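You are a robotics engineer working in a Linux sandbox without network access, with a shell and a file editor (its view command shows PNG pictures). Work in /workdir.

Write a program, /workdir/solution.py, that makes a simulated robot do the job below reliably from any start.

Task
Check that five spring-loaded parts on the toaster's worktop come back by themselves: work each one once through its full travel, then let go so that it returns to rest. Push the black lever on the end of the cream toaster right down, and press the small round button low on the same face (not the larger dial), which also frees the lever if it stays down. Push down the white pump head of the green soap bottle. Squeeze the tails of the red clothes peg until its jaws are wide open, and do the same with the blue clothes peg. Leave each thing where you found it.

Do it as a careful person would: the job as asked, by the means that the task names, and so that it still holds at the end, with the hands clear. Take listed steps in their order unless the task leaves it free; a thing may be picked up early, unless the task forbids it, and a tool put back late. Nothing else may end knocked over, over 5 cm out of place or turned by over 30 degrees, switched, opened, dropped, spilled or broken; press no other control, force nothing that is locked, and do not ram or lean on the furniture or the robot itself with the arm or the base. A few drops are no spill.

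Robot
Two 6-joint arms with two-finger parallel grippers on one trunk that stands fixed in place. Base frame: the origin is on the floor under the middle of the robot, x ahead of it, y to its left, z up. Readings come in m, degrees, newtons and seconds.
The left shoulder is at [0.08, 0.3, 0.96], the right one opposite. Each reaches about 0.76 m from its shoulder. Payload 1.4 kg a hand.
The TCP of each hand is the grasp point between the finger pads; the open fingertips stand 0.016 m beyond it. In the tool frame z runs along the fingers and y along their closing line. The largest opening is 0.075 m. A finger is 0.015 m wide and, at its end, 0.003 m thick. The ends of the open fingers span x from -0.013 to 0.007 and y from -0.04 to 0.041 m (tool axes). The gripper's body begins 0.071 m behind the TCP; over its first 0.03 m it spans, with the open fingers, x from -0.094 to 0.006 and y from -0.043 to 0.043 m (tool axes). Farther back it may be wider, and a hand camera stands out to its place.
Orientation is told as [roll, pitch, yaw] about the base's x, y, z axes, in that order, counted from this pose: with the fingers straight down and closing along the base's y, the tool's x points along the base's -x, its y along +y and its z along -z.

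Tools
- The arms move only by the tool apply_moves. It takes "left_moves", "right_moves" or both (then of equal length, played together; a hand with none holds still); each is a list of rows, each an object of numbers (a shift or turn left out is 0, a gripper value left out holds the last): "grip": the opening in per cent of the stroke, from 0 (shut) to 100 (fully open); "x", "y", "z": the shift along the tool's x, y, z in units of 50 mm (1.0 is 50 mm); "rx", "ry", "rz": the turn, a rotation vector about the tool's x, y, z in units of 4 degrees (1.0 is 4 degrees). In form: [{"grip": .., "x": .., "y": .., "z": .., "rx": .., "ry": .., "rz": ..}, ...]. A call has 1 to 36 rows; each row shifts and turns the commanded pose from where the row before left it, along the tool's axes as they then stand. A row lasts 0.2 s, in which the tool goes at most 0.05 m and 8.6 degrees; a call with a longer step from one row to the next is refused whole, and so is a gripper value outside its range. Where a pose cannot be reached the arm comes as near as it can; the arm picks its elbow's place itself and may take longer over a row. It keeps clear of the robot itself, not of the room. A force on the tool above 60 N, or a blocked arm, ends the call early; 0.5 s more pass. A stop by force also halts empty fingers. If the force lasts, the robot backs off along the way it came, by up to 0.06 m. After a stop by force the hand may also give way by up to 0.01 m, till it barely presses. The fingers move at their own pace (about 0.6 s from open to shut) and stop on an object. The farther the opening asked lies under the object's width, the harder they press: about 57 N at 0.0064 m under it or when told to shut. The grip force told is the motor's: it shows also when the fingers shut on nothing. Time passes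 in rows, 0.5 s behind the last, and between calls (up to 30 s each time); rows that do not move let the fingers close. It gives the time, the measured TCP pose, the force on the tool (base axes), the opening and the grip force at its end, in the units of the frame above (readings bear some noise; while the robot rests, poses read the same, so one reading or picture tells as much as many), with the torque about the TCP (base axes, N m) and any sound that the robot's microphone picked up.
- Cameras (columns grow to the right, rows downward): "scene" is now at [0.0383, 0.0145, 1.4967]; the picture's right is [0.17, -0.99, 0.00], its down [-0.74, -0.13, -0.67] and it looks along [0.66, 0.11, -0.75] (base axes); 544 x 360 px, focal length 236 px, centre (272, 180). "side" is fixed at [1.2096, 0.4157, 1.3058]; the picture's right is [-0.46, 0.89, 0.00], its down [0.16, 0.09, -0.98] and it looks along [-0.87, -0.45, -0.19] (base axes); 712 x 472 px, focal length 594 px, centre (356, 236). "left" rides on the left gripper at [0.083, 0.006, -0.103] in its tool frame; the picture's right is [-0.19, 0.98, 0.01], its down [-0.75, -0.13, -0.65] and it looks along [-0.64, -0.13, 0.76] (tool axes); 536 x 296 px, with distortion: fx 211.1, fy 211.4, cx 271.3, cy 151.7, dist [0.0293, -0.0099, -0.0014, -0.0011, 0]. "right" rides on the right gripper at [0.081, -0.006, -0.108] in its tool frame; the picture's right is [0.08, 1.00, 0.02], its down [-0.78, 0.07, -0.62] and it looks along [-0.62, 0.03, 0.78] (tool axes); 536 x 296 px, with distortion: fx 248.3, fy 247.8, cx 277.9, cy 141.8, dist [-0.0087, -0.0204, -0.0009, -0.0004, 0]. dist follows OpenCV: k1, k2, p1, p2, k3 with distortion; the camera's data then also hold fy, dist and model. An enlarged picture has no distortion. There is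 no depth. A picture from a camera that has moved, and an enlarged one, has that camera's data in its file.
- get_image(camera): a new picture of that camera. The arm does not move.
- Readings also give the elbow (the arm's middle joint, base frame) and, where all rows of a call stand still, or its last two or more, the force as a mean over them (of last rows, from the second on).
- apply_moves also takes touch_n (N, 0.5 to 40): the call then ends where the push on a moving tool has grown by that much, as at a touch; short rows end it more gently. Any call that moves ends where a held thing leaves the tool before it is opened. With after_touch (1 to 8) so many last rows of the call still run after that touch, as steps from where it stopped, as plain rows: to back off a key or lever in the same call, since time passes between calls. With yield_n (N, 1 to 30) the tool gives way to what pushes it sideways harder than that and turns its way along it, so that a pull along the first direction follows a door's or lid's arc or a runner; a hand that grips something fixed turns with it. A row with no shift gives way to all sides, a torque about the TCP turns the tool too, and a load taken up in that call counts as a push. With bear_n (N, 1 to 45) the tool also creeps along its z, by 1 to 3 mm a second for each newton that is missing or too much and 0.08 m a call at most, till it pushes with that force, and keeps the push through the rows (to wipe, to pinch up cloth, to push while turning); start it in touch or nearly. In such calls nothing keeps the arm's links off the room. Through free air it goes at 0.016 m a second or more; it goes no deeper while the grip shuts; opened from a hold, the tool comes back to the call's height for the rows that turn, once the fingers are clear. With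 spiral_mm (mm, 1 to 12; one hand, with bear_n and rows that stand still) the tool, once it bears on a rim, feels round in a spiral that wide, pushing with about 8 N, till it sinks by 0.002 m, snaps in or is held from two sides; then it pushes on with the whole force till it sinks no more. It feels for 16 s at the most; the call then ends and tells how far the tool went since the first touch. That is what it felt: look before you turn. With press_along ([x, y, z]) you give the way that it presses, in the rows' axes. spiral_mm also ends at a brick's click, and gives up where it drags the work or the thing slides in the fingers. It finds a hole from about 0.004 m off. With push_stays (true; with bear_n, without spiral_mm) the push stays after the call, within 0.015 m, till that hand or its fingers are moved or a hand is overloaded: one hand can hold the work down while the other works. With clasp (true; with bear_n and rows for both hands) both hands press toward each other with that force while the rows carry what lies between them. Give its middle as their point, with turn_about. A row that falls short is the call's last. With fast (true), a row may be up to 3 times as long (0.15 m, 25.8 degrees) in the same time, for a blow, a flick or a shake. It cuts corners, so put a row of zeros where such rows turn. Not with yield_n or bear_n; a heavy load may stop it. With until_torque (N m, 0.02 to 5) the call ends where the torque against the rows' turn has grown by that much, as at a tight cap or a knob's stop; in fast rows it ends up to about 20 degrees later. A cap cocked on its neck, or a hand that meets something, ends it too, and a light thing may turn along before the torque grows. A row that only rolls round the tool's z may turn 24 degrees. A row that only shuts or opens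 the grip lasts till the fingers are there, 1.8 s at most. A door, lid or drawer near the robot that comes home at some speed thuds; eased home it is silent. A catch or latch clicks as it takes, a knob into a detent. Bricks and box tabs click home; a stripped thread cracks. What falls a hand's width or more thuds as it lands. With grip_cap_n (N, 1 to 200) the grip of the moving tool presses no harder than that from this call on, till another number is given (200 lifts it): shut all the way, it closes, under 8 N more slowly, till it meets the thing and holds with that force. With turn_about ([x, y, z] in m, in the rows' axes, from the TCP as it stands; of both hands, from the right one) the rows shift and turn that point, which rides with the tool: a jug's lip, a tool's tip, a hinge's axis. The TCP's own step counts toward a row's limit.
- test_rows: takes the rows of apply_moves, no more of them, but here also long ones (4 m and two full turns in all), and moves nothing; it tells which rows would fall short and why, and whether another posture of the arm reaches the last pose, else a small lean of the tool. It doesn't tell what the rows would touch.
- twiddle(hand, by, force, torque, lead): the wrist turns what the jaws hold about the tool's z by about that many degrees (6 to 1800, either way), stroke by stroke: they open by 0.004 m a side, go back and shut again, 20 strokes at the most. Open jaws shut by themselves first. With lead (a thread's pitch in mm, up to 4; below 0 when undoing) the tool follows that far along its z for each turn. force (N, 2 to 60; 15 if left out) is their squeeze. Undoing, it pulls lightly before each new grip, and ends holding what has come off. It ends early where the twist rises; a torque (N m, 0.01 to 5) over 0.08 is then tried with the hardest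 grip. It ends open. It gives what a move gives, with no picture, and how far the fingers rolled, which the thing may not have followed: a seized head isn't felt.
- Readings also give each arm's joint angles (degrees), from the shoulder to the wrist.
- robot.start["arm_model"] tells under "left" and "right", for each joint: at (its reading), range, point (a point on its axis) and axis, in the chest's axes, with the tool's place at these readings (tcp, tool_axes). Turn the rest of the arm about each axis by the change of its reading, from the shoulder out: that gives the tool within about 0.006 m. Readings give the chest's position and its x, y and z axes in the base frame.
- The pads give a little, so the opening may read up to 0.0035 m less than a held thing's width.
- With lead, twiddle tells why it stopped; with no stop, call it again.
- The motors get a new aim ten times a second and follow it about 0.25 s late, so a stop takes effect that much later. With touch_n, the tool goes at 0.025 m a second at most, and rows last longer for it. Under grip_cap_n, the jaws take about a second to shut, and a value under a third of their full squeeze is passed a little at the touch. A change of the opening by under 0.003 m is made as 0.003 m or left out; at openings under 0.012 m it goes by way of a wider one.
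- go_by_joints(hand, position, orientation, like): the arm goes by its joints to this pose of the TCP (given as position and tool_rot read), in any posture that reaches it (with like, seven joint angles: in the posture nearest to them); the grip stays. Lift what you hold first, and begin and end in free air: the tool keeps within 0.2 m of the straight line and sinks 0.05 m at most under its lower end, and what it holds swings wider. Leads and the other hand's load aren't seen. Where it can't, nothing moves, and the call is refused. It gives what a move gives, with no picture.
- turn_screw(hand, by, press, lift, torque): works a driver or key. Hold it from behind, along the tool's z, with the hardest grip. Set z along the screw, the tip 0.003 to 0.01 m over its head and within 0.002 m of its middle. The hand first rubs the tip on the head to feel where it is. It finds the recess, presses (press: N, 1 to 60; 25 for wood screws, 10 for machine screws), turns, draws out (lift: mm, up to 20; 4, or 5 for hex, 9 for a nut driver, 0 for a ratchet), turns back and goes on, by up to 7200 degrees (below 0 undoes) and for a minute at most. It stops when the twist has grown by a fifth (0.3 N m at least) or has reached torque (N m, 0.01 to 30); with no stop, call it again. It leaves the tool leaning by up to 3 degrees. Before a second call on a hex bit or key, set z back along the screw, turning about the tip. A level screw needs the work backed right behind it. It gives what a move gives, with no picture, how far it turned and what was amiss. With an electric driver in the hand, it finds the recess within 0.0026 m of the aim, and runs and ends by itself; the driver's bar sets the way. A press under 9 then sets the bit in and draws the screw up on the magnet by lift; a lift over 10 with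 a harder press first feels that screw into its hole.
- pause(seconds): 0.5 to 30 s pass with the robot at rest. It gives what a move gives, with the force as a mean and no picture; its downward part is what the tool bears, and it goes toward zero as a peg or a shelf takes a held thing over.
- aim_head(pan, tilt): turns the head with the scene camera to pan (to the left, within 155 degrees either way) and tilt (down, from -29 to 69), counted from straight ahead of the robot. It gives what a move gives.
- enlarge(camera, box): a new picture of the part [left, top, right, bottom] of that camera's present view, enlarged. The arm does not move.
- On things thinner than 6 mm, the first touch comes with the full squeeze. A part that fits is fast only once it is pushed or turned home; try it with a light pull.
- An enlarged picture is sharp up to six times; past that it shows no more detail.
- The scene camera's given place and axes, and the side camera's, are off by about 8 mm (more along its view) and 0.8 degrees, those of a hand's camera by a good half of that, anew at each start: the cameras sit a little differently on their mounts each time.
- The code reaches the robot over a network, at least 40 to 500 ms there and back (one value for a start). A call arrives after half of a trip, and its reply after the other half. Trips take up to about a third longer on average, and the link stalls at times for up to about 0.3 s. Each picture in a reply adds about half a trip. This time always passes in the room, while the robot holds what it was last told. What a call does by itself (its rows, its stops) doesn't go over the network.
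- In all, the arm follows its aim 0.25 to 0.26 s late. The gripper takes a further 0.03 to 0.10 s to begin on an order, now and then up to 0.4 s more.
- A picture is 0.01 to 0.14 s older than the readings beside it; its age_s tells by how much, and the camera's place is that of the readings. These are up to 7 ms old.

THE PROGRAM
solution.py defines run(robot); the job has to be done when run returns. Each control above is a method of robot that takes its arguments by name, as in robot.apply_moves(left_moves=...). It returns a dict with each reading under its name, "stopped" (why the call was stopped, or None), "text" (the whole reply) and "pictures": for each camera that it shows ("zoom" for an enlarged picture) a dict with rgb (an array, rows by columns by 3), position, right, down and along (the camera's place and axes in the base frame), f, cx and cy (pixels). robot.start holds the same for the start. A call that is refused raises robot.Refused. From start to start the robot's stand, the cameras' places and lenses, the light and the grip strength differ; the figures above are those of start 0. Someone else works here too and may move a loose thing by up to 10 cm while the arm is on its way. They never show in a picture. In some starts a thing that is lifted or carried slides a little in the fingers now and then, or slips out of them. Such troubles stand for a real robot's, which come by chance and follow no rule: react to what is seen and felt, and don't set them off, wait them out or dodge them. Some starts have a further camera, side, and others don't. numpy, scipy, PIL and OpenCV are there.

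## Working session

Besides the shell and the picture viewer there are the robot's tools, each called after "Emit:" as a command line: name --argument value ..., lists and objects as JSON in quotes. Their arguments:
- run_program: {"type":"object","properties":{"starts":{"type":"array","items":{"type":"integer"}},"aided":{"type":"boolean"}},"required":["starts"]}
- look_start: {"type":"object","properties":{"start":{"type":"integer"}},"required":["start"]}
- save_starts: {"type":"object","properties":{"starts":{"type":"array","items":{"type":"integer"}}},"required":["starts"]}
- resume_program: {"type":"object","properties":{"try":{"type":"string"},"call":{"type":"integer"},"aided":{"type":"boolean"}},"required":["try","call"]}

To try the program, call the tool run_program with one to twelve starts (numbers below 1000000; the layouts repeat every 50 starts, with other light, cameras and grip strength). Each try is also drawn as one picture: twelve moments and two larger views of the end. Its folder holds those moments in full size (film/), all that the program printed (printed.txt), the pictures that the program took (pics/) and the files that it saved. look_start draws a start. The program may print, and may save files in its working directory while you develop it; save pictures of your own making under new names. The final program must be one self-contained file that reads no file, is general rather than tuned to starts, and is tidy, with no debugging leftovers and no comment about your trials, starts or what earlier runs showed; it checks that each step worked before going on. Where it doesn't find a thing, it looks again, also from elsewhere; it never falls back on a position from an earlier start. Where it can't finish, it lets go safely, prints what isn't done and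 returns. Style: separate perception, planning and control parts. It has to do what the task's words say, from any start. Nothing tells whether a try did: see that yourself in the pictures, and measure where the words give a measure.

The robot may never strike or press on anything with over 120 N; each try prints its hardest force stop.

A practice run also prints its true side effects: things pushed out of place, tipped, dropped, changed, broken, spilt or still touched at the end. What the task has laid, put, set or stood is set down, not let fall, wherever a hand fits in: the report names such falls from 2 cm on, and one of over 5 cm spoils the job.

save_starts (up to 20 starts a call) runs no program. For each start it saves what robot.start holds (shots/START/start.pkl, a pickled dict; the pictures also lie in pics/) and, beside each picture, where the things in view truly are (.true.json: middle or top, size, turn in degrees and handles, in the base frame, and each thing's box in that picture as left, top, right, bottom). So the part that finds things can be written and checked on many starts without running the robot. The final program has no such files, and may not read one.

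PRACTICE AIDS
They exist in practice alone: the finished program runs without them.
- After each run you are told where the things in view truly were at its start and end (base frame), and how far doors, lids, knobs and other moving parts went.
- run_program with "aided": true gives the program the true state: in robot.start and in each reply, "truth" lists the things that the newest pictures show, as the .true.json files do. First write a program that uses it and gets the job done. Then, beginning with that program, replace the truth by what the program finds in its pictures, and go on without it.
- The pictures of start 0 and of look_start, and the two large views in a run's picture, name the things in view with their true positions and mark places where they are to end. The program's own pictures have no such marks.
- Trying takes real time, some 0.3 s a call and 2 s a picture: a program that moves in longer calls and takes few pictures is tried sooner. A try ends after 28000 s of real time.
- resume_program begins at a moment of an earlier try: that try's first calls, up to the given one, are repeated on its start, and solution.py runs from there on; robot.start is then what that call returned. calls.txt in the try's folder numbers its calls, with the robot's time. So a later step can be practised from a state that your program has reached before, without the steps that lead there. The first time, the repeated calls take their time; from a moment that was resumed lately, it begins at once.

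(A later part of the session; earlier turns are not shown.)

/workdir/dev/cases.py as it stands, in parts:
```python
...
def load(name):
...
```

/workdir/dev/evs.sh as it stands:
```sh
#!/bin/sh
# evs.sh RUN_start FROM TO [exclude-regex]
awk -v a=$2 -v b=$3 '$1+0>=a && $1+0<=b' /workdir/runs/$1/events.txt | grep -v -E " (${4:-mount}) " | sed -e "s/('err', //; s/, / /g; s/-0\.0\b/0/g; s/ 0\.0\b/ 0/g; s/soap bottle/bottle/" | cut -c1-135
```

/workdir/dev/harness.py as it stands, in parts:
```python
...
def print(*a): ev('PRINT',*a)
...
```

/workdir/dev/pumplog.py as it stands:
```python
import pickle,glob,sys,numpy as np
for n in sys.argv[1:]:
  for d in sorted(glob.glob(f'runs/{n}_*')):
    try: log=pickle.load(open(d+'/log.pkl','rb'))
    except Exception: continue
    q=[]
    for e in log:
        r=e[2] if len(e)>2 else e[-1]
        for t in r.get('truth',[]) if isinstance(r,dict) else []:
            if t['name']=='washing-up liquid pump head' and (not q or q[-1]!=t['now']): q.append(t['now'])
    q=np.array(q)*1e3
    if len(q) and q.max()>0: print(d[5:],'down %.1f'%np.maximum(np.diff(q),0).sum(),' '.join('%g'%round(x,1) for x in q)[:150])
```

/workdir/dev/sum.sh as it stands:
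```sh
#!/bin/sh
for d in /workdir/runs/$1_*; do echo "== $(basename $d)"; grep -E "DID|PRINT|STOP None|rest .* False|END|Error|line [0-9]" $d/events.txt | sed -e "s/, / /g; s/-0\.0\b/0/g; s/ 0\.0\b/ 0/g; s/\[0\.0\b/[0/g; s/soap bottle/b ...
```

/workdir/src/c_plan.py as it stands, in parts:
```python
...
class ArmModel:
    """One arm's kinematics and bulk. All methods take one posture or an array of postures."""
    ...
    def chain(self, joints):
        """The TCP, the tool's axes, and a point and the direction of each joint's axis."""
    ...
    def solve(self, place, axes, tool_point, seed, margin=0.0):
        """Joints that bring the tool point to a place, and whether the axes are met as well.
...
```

Emit:
run_program --starts '[0,6,7,5,3]' --aided true

```text
start 0: the program ran to its end; ended at 197 s after 112 calls; force stops 0; side effects: none; picture: runs/041_start0/film.png
truly, at the start (base frame, m): toaster lever middle [0.712, -0.245, 1.036], slid to -0.0 (shut 0.0, open 0.076); toaster cancel button middle [0.664, -0.146, 0.948], slid to -0.0 (shut 0.0, open 0.002); washing-up liquid pump head middle [0.675, 0.133, 1.074], slid to -0.0 (shut 0.0, open 0.016); seventh clothes peg jaw middle [0.559, -0.022, 0.915], turned to -0.0 degrees (shut 0.0, open 16.0); ninth clothes peg jaw middle [0.537, -0.092, 0.915], turned to -0.0 degrees (shut 0.0, open 16.0); toaster browning dial middle [0.617, -0.184, 0.948], turned to 100.0 degrees (shut 0.0, open 250.0); clothes peg middle [0.544, -0.088, 0.915], turned 39.0 degrees; washing-up liquid pump middle [0.68, 0.15, 0.978], turned -18.0 degrees; clothes peg middle [0.568, -0.02, 0.915], turned 20.0 degrees; toaster middle [0.732, -0.269, 1.005], turned -138.0 degrees
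truly, at the end (base frame, m): toaster lever middle [0.712, -0.245, 1.036], slid to -0.0 (shut 0.0, open 0.076); toaster cancel button middle [0.664, -0.146, 0.948], slid to -0.0 (shut 0.0, open 0.002); washing-up liquid pump head middle [0.675, 0.132, 1.074], slid to -0.0 (shut 0.0, open 0.016); seventh clothes peg jaw middle [0.559, -0.022, 0.915], turned to -0.0 degrees (shut 0.0, open 16.0); ninth clothes peg jaw middle [0.537, -0.092, 0.915], turned to -0.0 degrees (shut 0.0, open 16.0); toaster browning dial middle [0.617, -0.184, 0.948], turned to 100.0 degrees (shut 0.0, open 250.0); clothes peg middle [0.544, -0.088, 0.915], turned 39.0 degrees; washing-up liquid pump middle [0.68, 0.15, 0.978], turned -18.0 degrees; toaster middle [0.732, -0.269, 1.005], turned -138.0 degrees; clothes peg middle [0.568, -0.02, 0.915], turned 20.0 degrees; hood isolator switch middle [0.746, -0.495, 1.206], turned to 0.0 degrees (shut 0.0, open 50.0)
truly, parts that move: toaster lever slides from 0 (shut) to 76 (open) mm: -0 at the start, -0 to 75.4 on the way, -0 at the end; toaster cancel button slides from 0 (shut) to 2 (open) mm: -0 at the start, -0 to -0 on the way, -0 at the end; washing-up liquid pump head slides from 0 (shut) to 16 (open) mm: -0 at the start, -0 to 16 on the way, -0 at the end; seventh clothes peg jaw turns from 0 (shut) to 16 (open) degrees: -0 at the start, -0 to -0 on the way, -0 at the end; ninth clothes peg jaw turns from 0 (shut) to 16 (open) degrees: -0 at the start, -0 to -0 on the way, -0 at the end; toaster browning dial turns from 0 (shut) to 250 (open) degrees: 100 at the start, 100 to 100 on the way, 100 at the end; hood isolator switch turns from 0 (shut) to 50 (open) degrees: 0 at the start, 0 to 0 on the way, 0 at the end; kettle switch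 turns from 0 (shut) to 14 (open) degrees: 0 at the start, 0 to 0 on the way, 0 at the end

start 6: the program ran to its end; ended at 132 s after 88 calls; force stops 0; side effects: none; picture: runs/041_start6/film.png
truly, at the start (base frame, m): toaster lever middle [0.655, -0.258, 1.039], slid to -0.0 (shut 0.0, open 0.076); toaster cancel button middle [0.611, -0.157, 0.951], slid to -0.0 (shut 0.0, open 0.002); washing-up liquid pump head middle [0.671, 0.069, 1.077], slid to -0.0 (shut 0.0, open 0.016); seventh clothes peg jaw middle [0.508, -0.01, 0.918], turned to -0.0 degrees (shut 0.0, open 16.0); ninth clothes peg jaw middle [0.419, -0.115, 0.918], turned to -0.0 degrees (shut 0.0, open 16.0); clothes peg middle [0.428, -0.116, 0.918], turned -3.0 degrees; toaster browning dial middle [0.563, -0.192, 0.951], turned to 100.0 degrees (shut 0.0, open 250.0); clothes peg middle [0.509, -0.001, 0.918], turned 91.0 degrees; toaster middle [0.675, -0.282, 1.008], turned -141.0 degrees; washing-up liquid pump middle [0.688, 0.063, 0.981], turned -109.0 degrees
truly, at the end (base frame, m): toaster lever middle [0.655, -0.258, 0.964], slid to 0.0754 (shut 0.0, open 0.076); toaster cancel button middle [0.611, -0.157, 0.951], slid to -0.0 (shut 0.0, open 0.002); washing-up liquid pump head middle [0.67, 0.069, 1.077], slid to -0.0 (shut 0.0, open 0.016); seventh clothes peg jaw middle [0.508, -0.01, 0.918], turned to -0.0 degrees (shut 0.0, open 16.0); ninth clothes peg jaw middle [0.419, -0.115, 0.918], turned to -0.0 degrees (shut 0.0, open 16.0); clothes peg middle [0.428, -0.116, 0.918], turned -3.0 degrees; toaster browning dial middle [0.563, -0.192, 0.951], turned to 100.0 degrees (shut 0.0, open 250.0); toaster middle [0.675, -0.282, 1.008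], turned -141.0 degrees; hood isolator switch middle [0.679, -0.508, 1.209], turned to 0.0 degrees (shut 0.0, open 50.0); clothes peg middle [0.509, -0.001, 0.918], turned 91.0 degrees; fridge isolator switch middle [0.71, -0.483, 1.209], turned to 0.0 degrees (shut 0.0, open 50.0)
truly, parts that move: toaster lever slides from 0 (shut) to 76 (open) mm: -0 at the start, -0 to 76 on the way, 75.4 at the end; toaster cancel button slides from 0 (shut) to 2 (open) mm: -0 at the start, -0 to -0 on the way, -0 at the end; washing-up liquid pump head slides from 0 (shut) to 16 (open) mm: -0 at the start, -0 to 16 on the way, -0 at the end; seventh clothes peg jaw turns from 0 (shut) to 16 (open) degrees: -0 at the start, -0 to -0 on the way, -0 at the end; ninth clothes peg jaw turns from 0 (shut) to 16 (open) degrees: -0 at the start, -0 to -0 on the way, -0 at the end; toaster browning dial turns from 0 (shut) to 250 (open) degrees: 100 at the start, 100 to 100 on the way, 100 at the end; hood isolator switch turns from 0 (shut) to 50 (open) degrees: 0 at the start, 0 to 0 on the way, 0 at the end; fridge isolator switch turns from 0 (shut) to 50 (open) degrees: 0 at the start, 0 to 0 on the way, 0 at the end

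start 7: the program ran to its end; ended at 141 s after 89 calls; force stops 0; side effects: none; picture: runs/041_start7/film.png
truly, at the start (base frame, m): toaster lever middle [0.634, -0.26, 1.032], slid to -0.0 (shut 0.0, open 0.076); toaster cancel button middle [0.583, -0.163, 0.944], slid to -0.0 (shut 0.0, open 0.002); washing-up liquid pump head middle [0.607, 0.064, 1.07], slid to -0.0 (shut 0.0, open 0.016); seventh clothes peg jaw middle [0.515, 0.046, 0.911], turned to -0.0 degrees (shut 0.0, open 16.0); ninth clothes peg jaw middle [0.434, -0.177, 0.911], turned to -0.0 degrees (shut 0.0, open 16.0); clothes peg middle [0.436, -0.168, 0.911], turned 83.0 degrees; toaster browning dial middle [0.537, -0.201, 0.944], turned to 100.0 degrees (shut 0.0, open 250.0); clothes peg middle [0.521, 0.053, 0.911], turned 52.0 degrees; washing-up liquid pump middle [0.625, 0.068, 0.973], turned -77.0 degrees; toaster middle [0.655, -0.283, 1.001], turned -136.0 degrees; saucepan middle [0.698, 0.252, 0.954], turned 174.0 degrees; saucepan lid middle [0.781, 0.244, 1.021], turned 174.0 degrees
truly, at the end (base frame, m): toaster lever middle [0.634, -0.26, 0.956], slid to 0.0754 (shut 0.0, open 0.076); toaster cancel button middle [0.583, -0.163, 0.944], slid to -0.0 (shut 0.0, open 0.002); washing-up liquid pump head middle [0.607, 0.064, 1.07], slid to -0.0 (shut 0.0, open 0.016); seventh clothes peg jaw middle [0.515, 0.046, 0.911], turned to -0.0 degrees (shut 0.0, open 16.0); ninth clothes peg jaw middle [0.434, -0.177, 0.911], turned to -0.0 degrees (shut 0.0, open 16.0); clothes peg middle [0.436, -0.168, 0.911], turned 83.0 degrees; toaster browning dial middle [0.537, -0.201, 0.944], turned to 100.0 degrees (shut 0.0, open 250.0); toaster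 middle [0.655, -0.283, 1.001], turned -136.0 degrees; clothes peg middle [0.521, 0.053, 0.911], turned 52.0 degrees; hood isolator switch middle [0.676, -0.508, 1.202], turned to 0.0 degrees (shut 0.0, open 50.0); fridge isolator switch middle [0.705, -0.481, 1.202], turned to 0.0 degrees (shut 0.0, open 50.0); washing-up liquid pump middle [0.625, 0.068, 0.973], turned -76.0 degrees; oven isolator switch middle [0.734, -0.453, 1.202], turned to 0.0 degrees (shut 0.0, open 50.0); saucepan middle [0.698, 0.252, 0.954], turned 174.0 degrees; dishwasher isolator switch middle [0.763, -0.426, 1.202], turned to 0.0 degrees (shut 0.0, open 50.0)
truly, parts that move: toaster lever slides from 0 (shut) to 76 (open) mm: -0 at the start, -0 to 76 on the way, 75.4 at the end; toaster cancel button slides from 0 (shut) to 2 (open) mm: -0 at the start, -0 to -0 on the way, -0 at the end; washing-up liquid pump head slides from 0 (shut) to 16 (open) mm: -0 at the start, -0 to 16 on the way, -0 at the end; seventh clothes peg jaw turns from 0 (shut) to 16 (open) degrees: -0 at the start, -0 to -0 on the way, -0 at the end; ninth clothes peg jaw turns from 0 (shut) to 16 (open) degrees: -0 at the start, -0 to -0 on the way, -0 at the end; toaster browning dial turns from 0 (shut) to 250 (open) degrees: 100 at the start, 100 to 100 on the way, 100 at the end; hood isolator switch turns from 0 (shut) to 50 (open) degrees: 0 at the start, 0 to 0 on the way, 0 at the end; fridge isolator switch turns from 0 (shut) to 50 (open) degrees: 0 at the start, 0 to 0 on the way, 0 at the end

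start 5: the program ran to its end; ended at 149 s after 93 calls; force stops 0; side effects: none; picture: runs/041_start5/film.png
truly, at the start (base frame, m): toaster lever middle [0.703, -0.239, 1.045], slid to -0.0 (shut 0.0, open 0.076); toaster cancel button middle [0.661, -0.138, 0.956], slid to -0.0 (shut 0.0, open 0.002); washing-up liquid pump head middle [0.671, 0.048, 1.082], slid to -0.0 (shut 0.0, open 0.016); seventh clothes peg jaw middle [0.573, 0.001, 0.923], turned to -0.0 degrees (shut 0.0, open 16.0); ninth clothes peg jaw middle [0.513, -0.049, 0.923], turned to -0.0 degrees (shut 0.0, open 16.0); toaster browning dial middle [0.612, -0.172, 0.956], turned to 100.0 degrees (shut 0.0, open 250.0); clothes peg middle [0.521, -0.048, 0.923], turned 13.0 degrees; toaster middle [0.723, -0.264, 1.013], turned -141.0 degrees; clothes peg middle [0.581, 0.005, 0.923], turned 37.0 degrees; washing-up liquid pump middle [0.684, 0.06, 0.986], turned -48.0 degrees
truly, at the end (base frame, m): toaster lever middle [0.703, -0.239, 0.969], slid to 0.0754 (shut 0.0, open 0.076); toaster cancel button middle [0.661, -0.138, 0.956], slid to -0.0 (shut 0.0, open 0.002); washing-up liquid pump head middle [0.671, 0.048, 1.082], slid to -0.0 (shut 0.0, open 0.016); seventh clothes peg jaw middle [0.573, 0.001, 0.923], turned to -0.0 degrees (shut 0.0, open 16.0); ninth clothes peg jaw middle [0.513, -0.049, 0.923], turned to -0.0 degrees (shut 0.0, open 16.0); toaster browning dial middle [0.612, -0.172, 0.956], turned to 100.0 degrees (shut 0.0, open 250.0); clothes peg middle [0.521, -0.048, 0.923], turned 13.0 degrees; toaster middle [0.723, -0.264, 1.013], turned -141.0 degrees; hood isolator switch middle [0.724, -0.49, 1.214], turned to 0.0 degrees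 (shut 0.0, open 50.0); clothes peg middle [0.581, 0.005, 0.923], turned 37.0 degrees; washing-up liquid pump middle [0.684, 0.061, 0.986], turned -48.0 degrees; fridge isolator switch middle [0.756, -0.465, 1.214], turned to 0.0 degrees (shut 0.0, open 50.0)
truly, parts that move: toaster lever slides from 0 (shut) to 76 (open) mm: -0 at the start, -0 to 76 on the way, 75.4 at the end; toaster cancel button slides from 0 (shut) to 2 (open) mm: -0 at the start, -0 to -0 on the way, -0 at the end; washing-up liquid pump head slides from 0 (shut) to 16 (open) mm: -0 at the start, -0 to 16 on the way, -0 at the end; seventh clothes peg jaw turns from 0 (shut) to 16 (open) degrees: -0 at the start, -0 to -0 on the way, -0 at the end; ninth clothes peg jaw turns from 0 (shut) to 16 (open) degrees: -0 at the start, -0 to -0 on the way, -0 at the end; toaster browning dial turns from 0 (shut) to 250 (open) degrees: 100 at the start, 100 to 100 on the way, 100 at the end; hood isolator switch turns from 0 (shut) to 50 (open) degrees: 0 at the start, 0 to 0 on the way, 0 at the end; fridge isolator switch turns from 0 (shut) to 50 (open) degrees: 0 at the start, 0 to 0 on the way, 0 at the end

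start 3: the program ran to its end; ended at 128 s after 85 calls; force stops 0; side effects: none; picture: runs/041_start3/film.png
truly, at the start (base frame, m): toaster lever middle [0.611, -0.262, 1.041], slid to -0.0 (shut 0.0, open 0.076); washing-up liquid pump head middle [0.533, 0.039, 1.079], slid to -0.0 (shut 0.0, open 0.016); seventh clothes peg jaw middle [0.447, 0.02, 0.92], turned to -0.0 degrees (shut 0.0, open 16.0); ninth clothes peg jaw middle [0.431, -0.15, 0.92], turned to -0.0 degrees (shut 0.0, open 16.0); toaster browning dial middle [0.517, -0.198, 0.953], turned to 100.0 degrees (shut 0.0, open 250.0); clothes peg middle [0.436, -0.143, 0.92], turned 60.0 degrees; clothes peg middle [0.455, 0.017, 0.92], turned -11.0 degrees; toaster middle [0.631, -0.286, 1.01], turned -140.0 degrees; washing-up liquid pump middle [0.549, 0.048, 0.982], turned -61.0 degrees; saucepan middle [0.758, 0.255, 0.964], turned -158.0 degrees; hood isolator switch middle [0.64, -0.512, 1.211], turned to 0.0 degrees (shut 0.0, open 50.0); fridge isolator switch middle [0.671, -0.486, 1.211], turned to 0.0 degrees (shut 0.0, open 50.0)
truly, at the end (base frame, m): toaster lever middle [0.611, -0.262, 0.966], slid to 0.0754 (shut 0.0, open 0.076); toaster cancel button middle [0.565, -0.162, 0.953], slid to -0.0 (shut 0.0, open 0.002); washing-up liquid pump head middle [0.533, 0.04, 1.079], slid to -0.0 (shut 0.0, open 0.016); seventh clothes peg jaw middle [0.447, 0.02, 0.92], turned to -0.0 degrees (shut 0.0, open 16.0); ninth clothes peg jaw middle [0.431, -0.15, 0.92], turned to -0.0 degrees (shut 0.0, open 16.0); toaster browning dial middle [0.517, -0.198, 0.953], turned to 100.0 degrees (shut 0.0, open 250.0); clothes peg middle [0.436, -0.143, 0.92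], turned 60.0 degrees; toaster middle [0.631, -0.286, 1.01], turned -140.0 degrees; hood isolator switch middle [0.64, -0.512, 1.211], turned to 0.0 degrees (shut 0.0, open 50.0); washing-up liquid pump middle [0.549, 0.048, 0.982], turned -61.0 degrees; fridge isolator switch middle [0.671, -0.486, 1.211], turned to 0.0 degrees (shut 0.0, open 50.0); clothes peg middle [0.455, 0.017, 0.92], turned -11.0 degrees; oven isolator switch middle [0.701, -0.46, 1.211], turned to 0.0 degrees (shut 0.0, open 50.0); dishwasher isolator switch middle [0.732, -0.434, 1.211], turned to 0.0 degrees (shut 0.0, open 50.0)
truly, parts that move: toaster lever slides from 0 (shut) to 76 (open) mm: -0 at the start, -0 to 76 on the way, 75.4 at the end; washing-up liquid pump head slides from 0 (shut) to 16 (open) mm: -0 at the start, -0 to 16 on the way, -0 at the end; seventh clothes peg jaw turns from 0 (shut) to 16 (open) degrees: -0 at the start, -0 to -0 on the way, -0 at the end; ninth clothes peg jaw turns from 0 (shut) to 16 (open) degrees: -0 at the start, -0 to -0 on the way, -0 at the end; toaster browning dial turns from 0 (shut) to 250 (open) degrees: 100 at the start, 100 to 100 on the way, 100 at the end; hood isolator switch turns from 0 (shut) to 50 (open) degrees: 0 at the start, 0 to 0 on the way, 0 at the end; fridge isolator switch turns from 0 (shut) to 50 (open) degrees: 0 at the start, 0 to 0 on the way, 0 at the end; oven isolator switch turns from 0 (shut) to 50 (open) degrees: 0 at the start, 0 to 0 on the way, 0 at the end
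```

```bash
cd /workdir; sh dev/sum.sh 041; python3 dev/pumplog.py 041; for s in 0; do echo == $s; sh dev/evs.sh 041_start$s 20 400 | grep -E "bear|PRINT|look toaster" | sed -e 's/soap bottle//; s/(.err.*off/off/' | cut -c1-150 | tail -32; done
```

```text
== 041_start0
 48 lean_home  [(r 32.2 0 [-0.8 0 -74.2])] [0.0747 0 0 0 0]
 51 PRINT after the toaster lever: the right arm is held back
 72 PRINT second hand: the bottle is not where it was seen
100 lean_home  [(l 29.3 0 [1.3 0.3 -15.3]) (r 12.7 0 [-0.2 1.0 -26.0])] [0 0 0.016 0 0]
112 PRINT All five parts came back.
112 END t 195.6 cpu 17 moved [(toas 0 0) (soap 0 0) (red  0 0) (blue 0 0)]
== 041_start3
 36 lean_home  [(r 8.0 0 [0.1 -1.8 -76.1])] [0.076 0 0 0 0]
 73 lean_home  [(l 25.7 0 [0.5 0.9 -18.1]) (r 16.3 0 [-0.7 0.3 -22.4])] [0.0754 0 0.016 0 0]
 85 PRINT All five parts came back.
 85 END t 127.0 cpu 14 moved [(toas 0 0) (soap 0 0) (red  0 0) (blue 0 0)]
== 041_start5
 48 lean_home  [(r 32.0 0 [-1.5 -0.8 -76.7])] [0.076 0 0 0 0]
 81 lean_home  [(l 25.0 0 [1.1 1.9 -17.1]) (r 16.4 0 [-0.7 2.6 -29.3])] [0.0754 0 0.016 0 0]
 93 PRINT All five parts came back.
 93 END t 147.9 cpu 15 moved [(toas 0 0) (soap 1 0) (red  0 0) (blue 0 0)]
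== 041_start6
 38 lean_home  [(r 12.0 0 [-0.8 -1.0 -76.3])] [0.076 0 0 0 0]
 76 lean_home  [(l 28.0 0 [3.2 -2.3 -13.9]) (r 13.0 0 [1.5 -2.4 -26.1])] [0.0754 0 0.016 0 0]
 88 PRINT All five parts came back.
 88 END t 131.4 cpu 15 moved [(toas 0 0) (red  0 0) (blue 0 0) (soap 1 1)]
== 041_start7
 42 lean_home  [(r 10.0 0 [-0.5 -0.5 -75.9])] [0.076 0 0 0 0]
 77 lean_home  [(l 27.1 0 [-0.2 2.2 -14.3]) (r 14.9 0 [-2.0 1.3 -24.8])] [0.0754 0 0.016 0 0]
 89 PRINT All five parts came back.
 89 END t 140.0 cpu 15 moved [(toas 0 0) (soap 0 1) (red  0 0) (blue 0 0)]
041_start0 down 16.0 -0 16 -0
041_start3 down 16.0 -0 16 -0
041_start5 down 16.0 -0 16 -0
041_start6 down 16.0 -0 16 -0
041_start7 down 16.0 -0 16 -0
== 0
 29 bear 12.0 rel [-0.7 1.3 -8.7] F [0.6 1.8 11.2] [0.0061 0 0 0 0] [0 0 0 0]
 30 bear 14.0 rel [-0.7 1.5 -14.2] F [-3.7 -3.0 12.4] [0.0112 0 0 0 0] [0 0 0 0]
 31 bear 16.0 rel [-0.7 1.5 -20.6] F [0.6 0.1 14.6] [0.0168 0 0 0 0] [0 0 0 0]
 32 bear 16.0 rel [-0.7 1.6 -24.0] F [0.4 0.1 15.7] [0.0199 0 0 0 0] [0 0 0 0]
 33 look toaster [0.98] [-3.9 -4.7 6.9 -1.7 0 -0.2]) off [0.2 -1.0 -0.3 0.2 2.2 -4.5] rel [-0.3 -0.1 -19.9] trav 0.0197
 34 bear 18.0 rel [-1.1 0.7 -26.5] F [-3.3 -1.4 17.2] [0.0262 0 0 0 0] [0 0 0 0]
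 35 bear 18.0 rel [-0.2 0.5 -29.8] F [2.8 2.2 17.7] [0.0292 0 0 0 0] [0 0 0 0]
 36 bear 20.0 rel [-1.1 1.1 -35.2] F [-2.9 -1.8 18.3] [0.033 0 0 0 0] [0 0 0 0]
 37 bear 22.0 rel [-1.1 1.1 -43.3] F [0.2 1.1 21.7] [0.039 0 0 0 0] [0 0 0 0]
 38 bear 22.0 rel [-1.1 0.8 -46.2] F [-0.1 0.5 21.0] [0.0419 0 0 0 0] [0 0 0 0]
 39 look toaster [0.99] [-3.9 -4.2 6.1 -1.6 0 -0.2]) off [0.2 -1.2 -0.5 -0.3 2.3 -4.6] rel [-0.5 -0.2 -41.9] trav 0.0417
 40 bear 24.2 rel [-0.4 0.2 -47.1] F [-0.1 0.2 23.6] [0.0468 0 0 0 0] [0 0 0 0]
 41 bear 26.6 rel [-0.4 0.4 -54.3] F [-3.1 -0.8 24.8] [0.0531 0 0 0 0] [0 0 0 0]
 42 bear 26.6 rel [-0.3 1.0 -61.0] F [0.9 0.1 26.2] [0.0552 0 0 0 0] [0 0 0 0]
 43 bear 26.6 rel [-0.4 0.5 -64.0] F [0.6 0.6 20.3] [0.063 0 0 0 0] [0 0 0 0]
 44 look toaster [1.0] [-3.9 -4.7 7.6 -1.5 0 -0.2]) off [0.2 -0.9 -0.3 -0.2 2.7 -4.9] rel [-0.9 -0.3 -68.6] trav 0.0752
 45 bear 29.3 rel [-0.9 0 -71.4] F [3.0 3.4 4.7] [0.0745 0 0 0 0] [0 0 0 0]
 46 look toaster [1.0] [-3.6 -4.5 8.3 -1.6 0 0]) off [0.2 -0.8 -0.2 -0.1 2.6 -4.9] rel [-0.9 0 -73.9] trav 0.0745
 47 bear 32.2 rel [-0.9 0 -74.8] F [-2.6 -2.3 8.2] [0.0747 0 0 0 0] [0 0 0 0]
 48 look toaster [1.0] [-3.5 -4.4 8.2 -1.6 0 0]) off [0.2 -0.8 -0.3 -0.2 2.5 -4.9] rel [-0.8 0 -74.2] trav 0.0747
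 49 bear stroke right 0 rel [-11.9 -46.3 128.1] F [2.6 0.9 -1.1] [0.0754 0 0 0 0] [0 0 0 0]
 51 PRINT after the toaster lever: the right arm is held back
 72 PRINT second hand: the bottle is not where it was seen
 94 bear 0 rel [1.2 -0.1 2.4] F [4.0 -1.4 1.8] [0.0754 0 0 0 0] [0 0 0 0]
 95 bear 0 rel [-0.3 -1.3 0.5] F [-6.7 -4.3 -2.2] [0.0754 0 0 0 0] [0 0 0 0]
 96 bear stroke left 25.3 rel [4.1 0.9 -32.1] F [-1.8 -0.9 26.1] [0.0754 0 0.016 0 0] [0 0 0 0]
 96 bear stroke right 12.7 rel [-0.2 1.0 -26.0] F [-1.5 0.2 11.9] [0.0754 0 0.016 0 0] [0 0 0 0]
 98 bear 29.3 rel [2.1 1.2 -22.7] F [1.2 -0.3 28.8] [0.0754 0 0.016 0 0] [0 0 0 0]
 99 bear 29.3 rel [2.3 1.0 -23.0] F [-5.0 -1.3 30.7] [0 0 0.016 0 0] [0 0 0 0]
101 bear stroke left 0 rel [0.4 -0.6 10.4] F [-8.7 -0.7 -0.8] [0 0 0 0 0] [0 0 0 0]
101 bear stroke right 0 rel [0.4 -0.4 6.1] F [-8.7 -4.5 -1.8] [0 0 0 0 0] [0 0 0 0]
112 PRINT All five parts came back.
```

```bash
cd /workdir && python3 - <<'EOF'
import pickle,numpy as np
log=pickle.load(open('/workdir/runs/041_start0/log.pkl','rb'))
for i in range(38,54):
    c,k,r=log[i]
    if c=='enlarge': continue
    print(i,c,len(k.get('right_moves',[])),r['time_s'],r['right_joint angles'],r['right_position'],r['right_ft_force'],r['right_wrist_torque'],r.get('heard'))
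    print('    ',[l for l in r['text'].split('\n') if not l.startswith(('left','right','time','chest','head','truth'))][:3])
EOF
grep plan runs/041_start0/events.txt
```

```text
38 apply_moves 3 58.3 [31.6, 56.1, 0.0, 65.4, -29.8, 163.3, -85.6] [0.6265, -0.1538, 1.0246] [-0.1, 0.5, 21.0] [-0.06, 0.07, 0.18] None
     []
40 apply_moves 5 60.6 [31.6, 56.9, 0.0, 64.9, -29.3, 163.7, -85.8] [0.6265, -0.153, 1.0191] [-0.1, 0.2, 23.6] [-0.05, 0.02, 0.11] None
     []
41 apply_moves 5 62.4 [31.6, 57.1, 0.0, 65.9, -29.9, 163.3, -85.1] [0.6264, -0.1531, 1.0124] [-3.1, -0.8, 24.8] [-0.06, 0.0, 0.11] None
     []
42 apply_moves 4 64.1 [31.6, 57.9, 0.0, 66.4, -31.9, 163.2, -86.2] [0.6265, -0.1528, 1.006] [0.9, 0.1, 26.2] [-0.07, 0.07, 0.16] None
     []
43 apply_moves 3 65.4 [31.6, 58.1, 0.0, 66.9, -33.1, 163.2, -86.2] [0.6262, -0.153, 1.0023] [0.6, 0.6, 20.3] [0.27, 0.19, 0.13] None
     []
45 apply_moves 5 68.3 [31.6, 58.7, 0.0, 66.9, -35.0, 163.3, -86.6] [0.6265, -0.1534, 1.0003] [3.0, 3.4, 4.7] [-0.06, 0.07, 0.07] None
     []
47 apply_moves 5 70.6 [31.6, 58.8, 0.0, 66.5, -33.8, 163.5, -85.9] [0.6265, -0.1536, 0.9988] [-2.6, -2.3, 8.2] [-0.01, 0.0, 0.09] None
     []
49 apply_moves 12 74.5 [32.0, 39.1, 0.0, 63.2, -36.2, 163.2, -91.7] [0.5847, -0.1745, 1.2051] [2.6, 0.9, -1.1] [0.05, -0.05, 0.01] None
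     []
50 apply_moves 9 77.0 [37.6, 24.1, 0.0, 82.7, -54.5, 169.2, -109.8] [0.4989, -0.1787, 1.2386] [3.9, 2.7, 1.0] [-0.01, 0.01, 0.07] None
     []
51 go_by_joints 0 78.0 [37.5, 24.2, 0.0, 82.6, -54.7, 169.2, -109.9] [0.4993, -0.179, 1.2384] [-0.4, 1.1, -0.1] [0.02, 0.0, -0.05] None
     []
52 apply_moves 12 81.2 [35.8, 36.1, 0.0, 75.2, -20.8, 169.9, -89.9] [0.5541, -0.1551, 1.1397] [-5.3, -2.4, -0.8] [-0.04, 0.01, 0.04] None
     []
53 apply_moves 24 86.8 [-7.7, -14.9, 0.0, 98.9, 60.7, 90.4, 0.4] [0.3497, -0.3397, 1.0791] [2.9, 0.4, 2.7] [0.0, -0.03, 0.0] None
     []
 15 plan toaster 26.6 [-84, 90, 90] tipover 90 askew 0
 15 plan toaster 11.1 [-44, 90, -90] tipover -90 askew 0
 59 plan soap bottle 18.0 [-64, 90, -90] tipover -90 askew 0
 59 plan soap bottle inf [-100, 54, -90] tipover -54 askew -35
 66 plan soap bottle 27.8 [72, 86, -90] tipover -86 askew 4
 75 plan soap bottle 28.4 [44, 86, 90] tipover 86 askew -4
```

```bash
cd /workdir && python3 - <<'EOF'
import pickle,numpy as np,solution as S
np.set_printoptions(precision=3,suppress=True,linewidth=200)
log=pickle.load(open('/workdir/runs/041_start0/log.pkl','rb'))
print(log[43][2]['text'][:300]); print({k:v for k,v in log[45][2].items() if k not in('truth','text','pictures') and not k.startswith(('left','right'))})
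m=S.ArmModel(log[0][2],'right')
print(m.low/S.DEG,m.high/S.DEG)
# integrate commanded pose
from scipy.spatial.transform import Rotation as R
p=A=None
for i,(c,k,r) in enumerate(log[:52]):
    if c=='go_by_joints' and k['hand']=='right':
        p=np.array(k['position']); A=R.from_euler('xyz',k['orientation'],degrees=True).as_matrix()@S.FINGERS_DOWN; q=np.array(k['like'])[m.used]*S.DEG
    if c=='apply_moves' and 'right_moves' in k and p is not None:
        for row in k['right_moves']:
            p=p+A@np.array([row.get(x,0) for x in 'xyz'])*0.05; A=A@R.from_rotvec(np.array([row.get('r'+x,0) for x in 'xyz'])*4*S.DEG).as_matrix()
            q,ok=m.solve(p,A,np.zeros(3),q)
        if i>=36: print(i,'aim',p,q/S.DEG,ok)
EOF
```

```text
time_s: 65.4
left_position: [0.3493, 0.3397, 1.0786]
left_tool_rot: [0.2, -34.9, 7.9]
left_ft_force: [-0.7, 0.9, -1.7]
left_wrist_torque: [-0.01, 0.0, -0.01]
left_finger_gap: 0.075
left_finger_force: 0.1
left_joint angles: [-7.6, -14.6, 0.0, 98.6, 61.2, 90.4, 0.2]
left_elbow: [0.0141, 0.2942, 1.2149
{'stopped': None, 'time_s': 68.3, 'chest position': [-0.0001, -0.0, 0.9599], 'chest axes': [[1.0, 0.0, 0.0002], [0.0, 1.0, 0.0], [-0.0002, 0.0, 1.0]], 'head pan, tilt': [0.1, 47.0]}Traceback (most recent call last):
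  File "<stdin>", line 5, in <module>
  File "/workdir/solution.py", line 540, in __init__
    self.wide_view = View(start["pictures"][side])
                     ~~~~^^^^^^^^^^^^^^^^^^^^^^^^^
  File "/workdir/solution.py", line 1427, in g
    finally: after(s,r,*a,**k)
             ~~~~~^^^^^^^^^^^^
  File "/workdir/solution.py", line 1430, in <lambda>
    wrap(View,'__init__',lambda s,r,p:setattr(s,'idx',len(REC.log)-1))
                                                          ^^^
NameError: name 'REC' is not defined. Did you mean: 'Rec'?
```

```bash
cd /workdir && cat src/*.py > tmp/sol.py && cat > dev/aims.py <<'EOF'
import sys; sys.path.insert(0,'/workdir/tmp')
import pickle,numpy as np,sol as S
np.set_printoptions(precision=3,suppress=True,linewidth=200)
d,side,lo,hi=sys.argv[1],sys.argv[2],int(sys.argv[3]),int(sys.argv[4])
log=pickle.load(open(f'/workdir/runs/{d}/log.pkl','rb'))
m=S.ArmModel(log[0][2],side)
print(m.low/S.DEG,m.high/S.DEG)
from scipy.spatial.transform import Rotation as R
p=A=None
for i,(c,k,r) in enumerate(log[:hi+1]):
    if c=='go_by_joints' and k['hand']==side:
        p=np.array(k['position']); A=R.from_euler('xyz',k['orientation'],degrees=True).as_matrix()@S.FINGERS_DOWN; q=np.array(k['like'])[m.used]*S.DEG
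    if c=='apply_moves' and side+'_moves' in k and p is not None:
        for row in k[side+'_moves']:
            p=p+A@np.array([row.get(x,0) for x in 'xyz'])*0.05; A=A@R.from_rotvec(np.array([row.get('r'+x,0) for x in 'xyz'])*4*S.DEG).as_matrix()
            q,ok=m.solve(p,A,np.zeros(3),q)
        if i>=lo:
            tcp,now,pts,h=m.chain(q); J=np.concatenate([np.cross(h,tcp-pts),0.3*h],-1)
            print(i,'aim',p,(q/S.DEG).round(1),ok,'sv',np.linalg.svd(J)[1][-1].round(4),'det',np.linalg.det(J).round(6),'act',np.array(r[side+'_joint angles'])[m.used])
EOF
python3 dev/aims.py 041_start0 right 28 50
```

```text
[-146.  -86.   31.  -86.    4. -116.] [171. 116. 173.  86. 176. 116.]
28 aim [ 0.627 -0.156  1.015] [ 31.3  56.6  63.2 -18.8 163.8 -83.2] True sv 0.0441 det -0.000212 act [ 31.5  53.2  60.2 -21.7 163.5 -85.4]
29 aim [ 0.626 -0.157  1.001] [ 31.3  57.6  64.1 -18.5 163.9 -82.9] True sv 0.0438 det -0.000213 act [ 31.5  53.2  61.2 -22.9 163.3 -85.8]
30 aim [ 0.625 -0.157  0.984] [ 31.3  58.9  64.6 -18.4 164.  -82. ] True sv 0.0435 det -0.000213 act [ 31.5  53.7  61.4 -23.3 163.5 -85.4]
31 aim [ 0.623 -0.158  0.969] [ 31.3  59.6  66.3 -18.5 163.9 -81.9] True sv 0.0438 det -0.000218 act [ 31.5  53.9  62.6 -24.9 163.3 -85.6]
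32 aim [ 0.622 -0.159  0.961] [ 31.3  60.3  66.9 -19.7 164.  -81.7] True sv 0.0438 det -0.000218 act [ 31.5  54.1  63.2 -26.1 163.2 -85.9]
34 aim [ 0.622 -0.158  0.945] [ 31.5  62.   66.2 -17.4 164.  -80.9] True sv 0.0433 det -0.000217 act [ 31.6  55.1  62.3 -24.8 163.9 -85.1]
35 aim [ 0.621 -0.159  0.944] [ 31.4  61.4  67.9 -19.6 163.4 -81.5] True sv 0.0452 det -0.000229 act [ 31.5  54.8  64.4 -28.3 163.  -86.5]
36 aim [ 0.618 -0.16   0.925] [ 31.5  63.4  67.7 -18.3 164.  -80.4] True sv 0.0435 det -0.00022 act [ 31.6  55.4  63.9 -26.9 163.4 -85.6]
37 aim [ 0.614 -0.163  0.91 ] [ 31.4  64.1  69.7 -19.3 163.8 -80.1] True sv 0.044 det -0.000225 act [ 31.6  55.9  64.9 -28.5 163.3 -85.6]
38 aim [ 0.613 -0.164  0.902] [ 31.4  64.9  70.  -20.7 163.9 -80.1] True sv 0.0441 det -0.000224 act [ 31.6  56.1  65.4 -29.8 163.3 -85.6]
40 aim [ 0.611 -0.164  0.888] [ 31.5  66.   70.  -18.2 163.7 -79.4] True sv 0.0439 det -0.000226 act [ 31.6  56.9  64.9 -29.3 163.7 -85.8]
41 aim [ 0.606 -0.167  0.874] [ 31.5  66.6  72.  -18.9 163.3 -78.7] True sv 0.0448 det -0.000234 act [ 31.6  57.1  65.9 -29.9 163.3 -85.1]
42 aim [ 0.604 -0.168  0.863] [ 31.5  68.   72.  -20.1 163.7 -79.3] True sv 0.0442 det -0.000229 act [ 31.6  57.9  66.4 -31.9 163.2 -86.2]
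43 aim [ 0.603 -0.168  0.861] [ 31.5  68.1  72.5 -21.2 163.8 -78.7] True sv 0.0443 det -0.000228 act [ 31.6  58.1  66.9 -33.1 163.2 -86.2]
45 aim [ 0.6   -0.171  0.844] [ 31.4  69.4  73.3 -21.1 163.  -77.8] True sv 0.0459 det -0.000239 act [ 31.6  58.7  66.9 -35.  163.3 -86.6]
47 aim [ 0.594 -0.174  0.829] [ 31.4  70.5  73.9 -19.6 163.1 -77.1] True sv 0.045 det -0.000236 act [ 31.6  58.8  66.5 -33.8 163.5 -85.9]
49 aim [ 0.626 -0.157  1.09 ] [ 31.3  52.5  57.4 -19.9 164.  -85.3] True sv 0.0435 det -0.000189 act [ 32.   39.1  63.2 -36.2 163.2 -91.7]
50 aim [ 0.552 -0.154  1.14 ] [ 36.   35.8  75.5 -20.8 170.2 -89.7] True sv 0.0292 det -0.000134 act [  37.6   24.1   82.7  -54.5  169.2 -109.8]
```

```bash
cd /workdir && python3 - <<'EOF'
import pickle,numpy as np
log=pickle.load(open('/workdir/runs/041_start0/log.pkl','rb'))
print(log[43][1]); print(log[43][2]['text'][300:]); print(log[44][2]['text'][:600]); print([k for k in log[43][2]])
EOF
sed -n 42,47p runs/041_start0/calls.txt | cut -c1-300
```

```text
{'right_moves': [{'x': 0.004225077339843621, 'y': 0.027814505511125215, 'z': 0.00013960997933653338, 'rx': 0.01892337920083429, 'ry': 0.009098427063098815, 'rz': 0.12776972144929818}, {'x': 0.004579060977523117, 'y': 0.027755622991823155, 'z': 6.67800315177087e-05, 'rx': 0.018917451208492246, 'ry': 0.009015029629764438, 'rz': 0.12777651071501792}, {}]}
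]
right_position: [0.6262, -0.153, 1.0023]
right_tool_rot: [-89.4, -1.9, 48.4]
right_ft_force: [0.6, 0.6, 20.3]
right_wrist_torque: [0.27, 0.19, 0.13]
right_finger_gap: 0.0
right_finger_force: 43.2
right_joint angles: [31.6, 58.1, 0.0, 66.9, -33.1, 163.2, -86.2]
right_elbow: [0.2678, -0.1719, 1.1]
right joints allow a turn about the tool's z of: [200.0, -40.0]
chest position: [-0.0004, 0.0001, 0.9599]
chest axes: [[1.0, 0.0, 0.0005], [0.0, 1.0, -0.0001], [-0.0005, 0.0001, 1.0]]
head pan, tilt: [0.1, 47.0]
1.66 times; it has an f, cx and cy of its own
['stopped', 'text', 'time_s', 'left_position', 'left_tool_rot', 'left_ft_force', 'left_wrist_torque', 'left_finger_gap', 'left_finger_force', 'left_joint angles', 'left_elbow', 'right_position', 'right_tool_rot', 'right_ft_force', 'right_wrist_torque', 'right_finger_gap', 'right_finger_force', 'right_joint angles', 'right_elbow', "right joints allow a turn about the tool's z of", 'chest position', 'chest axes', 'head pan, tilt', 'truth', 'pictures']
42 64.1 s apply_moves
43 65.4 s apply_moves
44 66.2 s enlarge
45 68.3 s apply_moves
46 68.5 s enlarge
47 70.6 s apply_moves
```

```bash
cd /workdir && cat > dev/drop.py <<'EOF'
import glob,re,sys,ast
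for f in sorted(glob.glob('runs/0*/events.txt')):
    if int(f[5:8])<int(sys.argv[1]): continue
    prev=None
    for l in open(f):
        m=re.match(r'\s*(\d+) bear (?:stroke \w+ )?([\d.]+) rel (\[.*?\]) F (\[.*?\]) (\[.*?\])',l)
        if not m: continue
        n=float(m[2]); F=ast.literal_eval(m[4]); now=ast.literal_eval(m[5]); mag=sum(x*x for x in F)**.5
        rel=ast.literal_eval(m[3])
        bad=n-mag>5 or (now[0] and 0.03<now[0] and abs(rel[2])>30 and n-F[2]>4.5)
        if bad and not (prev and prev[0]): print(f[5:-11],'|',prev and prev[1],'->',m[1],n,rel[2],F[2],now[:3])
        prev=(bad,(n,rel[2],F[2],now[:3]))
EOF
python3 dev/drop.py 0 | tail -40; grep -h -c "held back" runs/0*/events.txt | sort | uniq -c; for r in 035_start15 035_start8 041_start5; do sh dev/evs.sh $r 20 60 | grep -E "bear|HEARD" | awk '{print}' | cut -c1-100 | grep -E "\[0\.0[5-7]|HEARD" | head -9; echo; done
```

```text
009_start5 | (24.0, -66.4, 21.7, [0.051, -0.0, -0.0]) -> 46 25.5 5.5 7.1 [0.0098, -0.0, -0.0]
009_start9 | (7.5, -28.3, 6.6, [0.0246, -0.0, -0.0]) -> 31 9.0 -38.5 4.0 [0.0339, -0.0, -0.0]
009_start9 | (10.5, -55.4, 7.5, [0.0488, -0.0, -0.0]) -> 35 10.5 -159.8 -0.7 [0.0754, -0.0, -0.0]
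009_start9 | (24.0, -9.5, 25.3, [-0.0, -0.0, 0.0085]) -> 124 26.5 18.5 3.3 [-0.0, -0.0, 0.0003]
012_start9 | (12.0, -49.3, 10.2, [0.0493, -0.0, -0.0]) -> 32 12.0 -69.1 5.2 [0.0708, -0.0, -0.0]
012_start9 | (39.8, -12.9, 38.9, [-0.0, -0.0, 0.016]) -> 110 44.6 20.4 -1.3 [-0.0, -0.0, -0.0]
012_start9 | (39.8, -12.5, 39.9, [-0.0, -0.0, 0.016]) -> 152 44.6 18.5 1.0 [-0.0, -0.0, -0.0]
012_start9 | (39.8, -13.7, 39.0, [-0.0, -0.0, 0.016]) -> 195 44.6 18.7 0.7 [-0.0, -0.0, -0.0]
013_start9 | (43.0, -18.2, 43.4, [0.076, -0.0, -0.0]) -> 92 43.5 5.7 -0.8 [0.0754, -0.0, -0.0]
013_start9 | (28.0, -76.8, 36.4, [-0.0, -0.0, -0.0]) -> 132 28.5 -54.4 0.6 [-0.0, -0.0, -0.0]
013_start9 | (24.0, -101.5, 39.3, [-0.0, -0.0, -0.0]) -> 164 24.5 -75.7 -0.7 [-0.0, -0.0, -0.0]
015_start7 | (6.0, -52.3, 5.7, [0.0528, -0.0, -0.0]) -> 32 8.0 -73.8 2.3 [0.0755, -0.0, -0.0]
015_start8 | (24.2, -51.8, 23.5, [0.0516, -0.0, -0.0]) -> 39 26.6 -75.0 22.0 [0.0756, -0.0, -0.0]
022_start3 | (15.0, -0.1, -0.2, [-0.0, 0.001, -0.0]) -> 34 17.0 9.7 -1.3 [-0.0, -0.0, -0.0]
023_start0 | (26.6, -60.5, 25.3, [0.0557, -0.0, -0.0]) -> 44 29.3 -74.6 24.3 [0.0757, -0.0, -0.0]
023_start13 | (3.0, 3.3, 1.5, [-0.0, 0.002, -0.0]) -> 84 8.5 3.6 -0.5 [-0.0, 0.002, -0.0]
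023_start3 | (14.5, -6.1, 14.9, [-0.0, -0.0, -0.0]) -> 117 13.0 18.7 0.0 [-0.0, -0.0, -0.0]
025_start3 | (18.0, 5.9, 0.2, [-0.0, 0.001, -0.0]) -> 35 20.0 31.3 -1.6 [-0.0, -0.0, -0.0]
025_start3 | (6.0, 1.0, -2.3, [-0.0, -0.0, -0.0]) -> 130 8.0 10.2 0.3 [-0.0, -0.0, -0.0]
030_start6 | (8.0, -52.5, 6.2, [0.0528, -0.0, -0.0]) -> 32 8.0 -74.6 3.3 [0.0756, -0.0, -0.0]
035_start15 | (26.6, -52.7, 25.5, [0.0507, -0.0, -0.0]) -> 43 29.3 -77.9 23.8 [0.0755, -0.0, -0.0]
035_start3 | (16.5, -0.1, -0.1, [-0.0, 0.001, -0.0]) -> 68 18.0 2.3 -0.1 [-0.0, -0.0, -0.0]
035_start9 | (12.0, -54.8, 11.6, [0.0544, -0.0, -0.0]) -> 36 12.0 -75.0 7.1 [0.0753, -0.0, -0.0]
041_start0 | (26.6, -61.0, 26.2, [0.0552, -0.0, -0.0]) -> 43 26.6 -64.0 20.3 [0.063, -0.0, -0.0]
    106 0
      3 1
      2 2
 42 bear 26.6 rel [-0.5 -0.3 -52.7] F [-0.5 0.8 25.5] [0.0507 0 0 0 0] [0 0 0 0]
 43 bear 29.3 rel [-1.4 -0.4 -77.9] F [0.7 0.7 23.8] [0.0755 0 0 0 0] [0 0 0 0]
 44 bear 29.3 rel [-1.4 -0.2 -84.7] F [-2.8 -0.8 27.7] [0.0757 0 0 0 0] [0 0 0 0]
 45 bear 29.3 rel [-1.3 0.3 -85.2] F [-0.3 1.0 29.6] [0.0758 0 0 0 0] [0 0 0 0]
 47 bear 32.2 rel [-1.0 -0.5 -76.4] F [1.8 2.5 30.4] [0.0759 0 0 0 0] [0 0 0 0]
 49 bear 35.4 rel [-1.0 -0.5 -76.9] F [-0.1 0.7 35.7] [0.076 0 0 0 0] [0 0 0 0]
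 51 bear 27.9 rel [-1.2 -1.5 -73.8] F [-2.0 -1.4 28.1] [0.0758 0 0 0 0] [0 0 0 0]
 52 bear 21.5 rel [-0.5 -3.2 -66.0] F [-2.5 -0.1 22.6] [0.0755 0 0 0 0] [0 0 0 0]
 53 bear 16.1 rel [-1.4 -2.6 -61.6] F [0.2 1.2 16.1] [0.0751 0 0 0 0] [0 0 0 0]

 41 bear 24.2 rel [-1.4 -0.3 -52.4] F [-0.3 0.3 23.3] [0.0516 0 0 0 0] [0 0 0 0]
 42 bear 24.2 rel [0.4 -0.9 -54.0] F [0.2 0.4 24.4] [0.0532 0 0 0 0] [0 0 0 0]
 43 bear 26.6 rel [-1.4 -0.1 -76.6] F [0.5 -0.5 23.0] [0.0756 0 0 0 0] [0 0 0 0]
 44 bear 26.6 rel [-1.3 0.1 -82.8] F [0.1 -0.9 27.0] [0.0759 0 0 0 0] [0 0 0 0]
 45 bear 26.6 rel [-0.4 -0.3 -82.2] F [-0.9 -1.1 27.6] [0.0759 0 0 0 0] [0 0 0 0]
 47 bear 29.3 rel [-0.5 -0.5 -76.2] F [0.5 -0.5 28.9] [0.076 0 0 0 0] [0 0 0 0]
 49 bear 32.2 rel [-0.6 -1.2 -77.1] F [0.2 -1.0 31.7] [0.076 0 0 0 0] [0 0 0 0]
 51 bear 25.2 rel [-1.5 -0.3 -72.9] F [-0.6 -0.7 25.6] [0.0758 0 0 0 0] [0 0 0 0]
 52 bear 19.2 rel [-0.5 -0.3 -68.0] F [0.5 0.4 19.5] [0.0754 0 0 0 0] [0 0 0 0]

 40 bear 24.2 rel [-1.2 -0.7 -51.8] F [0.3 0.4 24.4] [0.0517 0 0 0 0] [0 0 0 0]
 41 bear 26.6 rel [-1.3 -0.8 -75.8] F [0.5 1.4 23.2] [0.0756 0 0 0 0] [0 0 0 0]
 42 bear 26.6 rel [-2.2 0 -82.2] F [1.4 0.8 26.6] [0.0758 0 0 0 0] [0 0 0 0]
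 43 bear 26.6 rel [-2.2 0.2 -82.4] F [2.1 1.8 28.2] [0.0758 0 0 0 0] [0 0 0 0]
 45 bear 29.3 rel [-1.5 -0.9 -76.6] F [0.8 -0.2 29.1] [0.0759 0 0 0 0] [0 0 0 0]
 47 bear 32.0 rel [-1.5 -0.8 -77.4] F [1.3 0.5 33.4] [0.076 0 0 0 0] [0 0 0 0]
 49 bear stroke right 0 rel [-1.2 -0.1 4.0] F [0.4 0.3 -2.2] [0.0754 0 0 0 0] [0 0 0 0]
```

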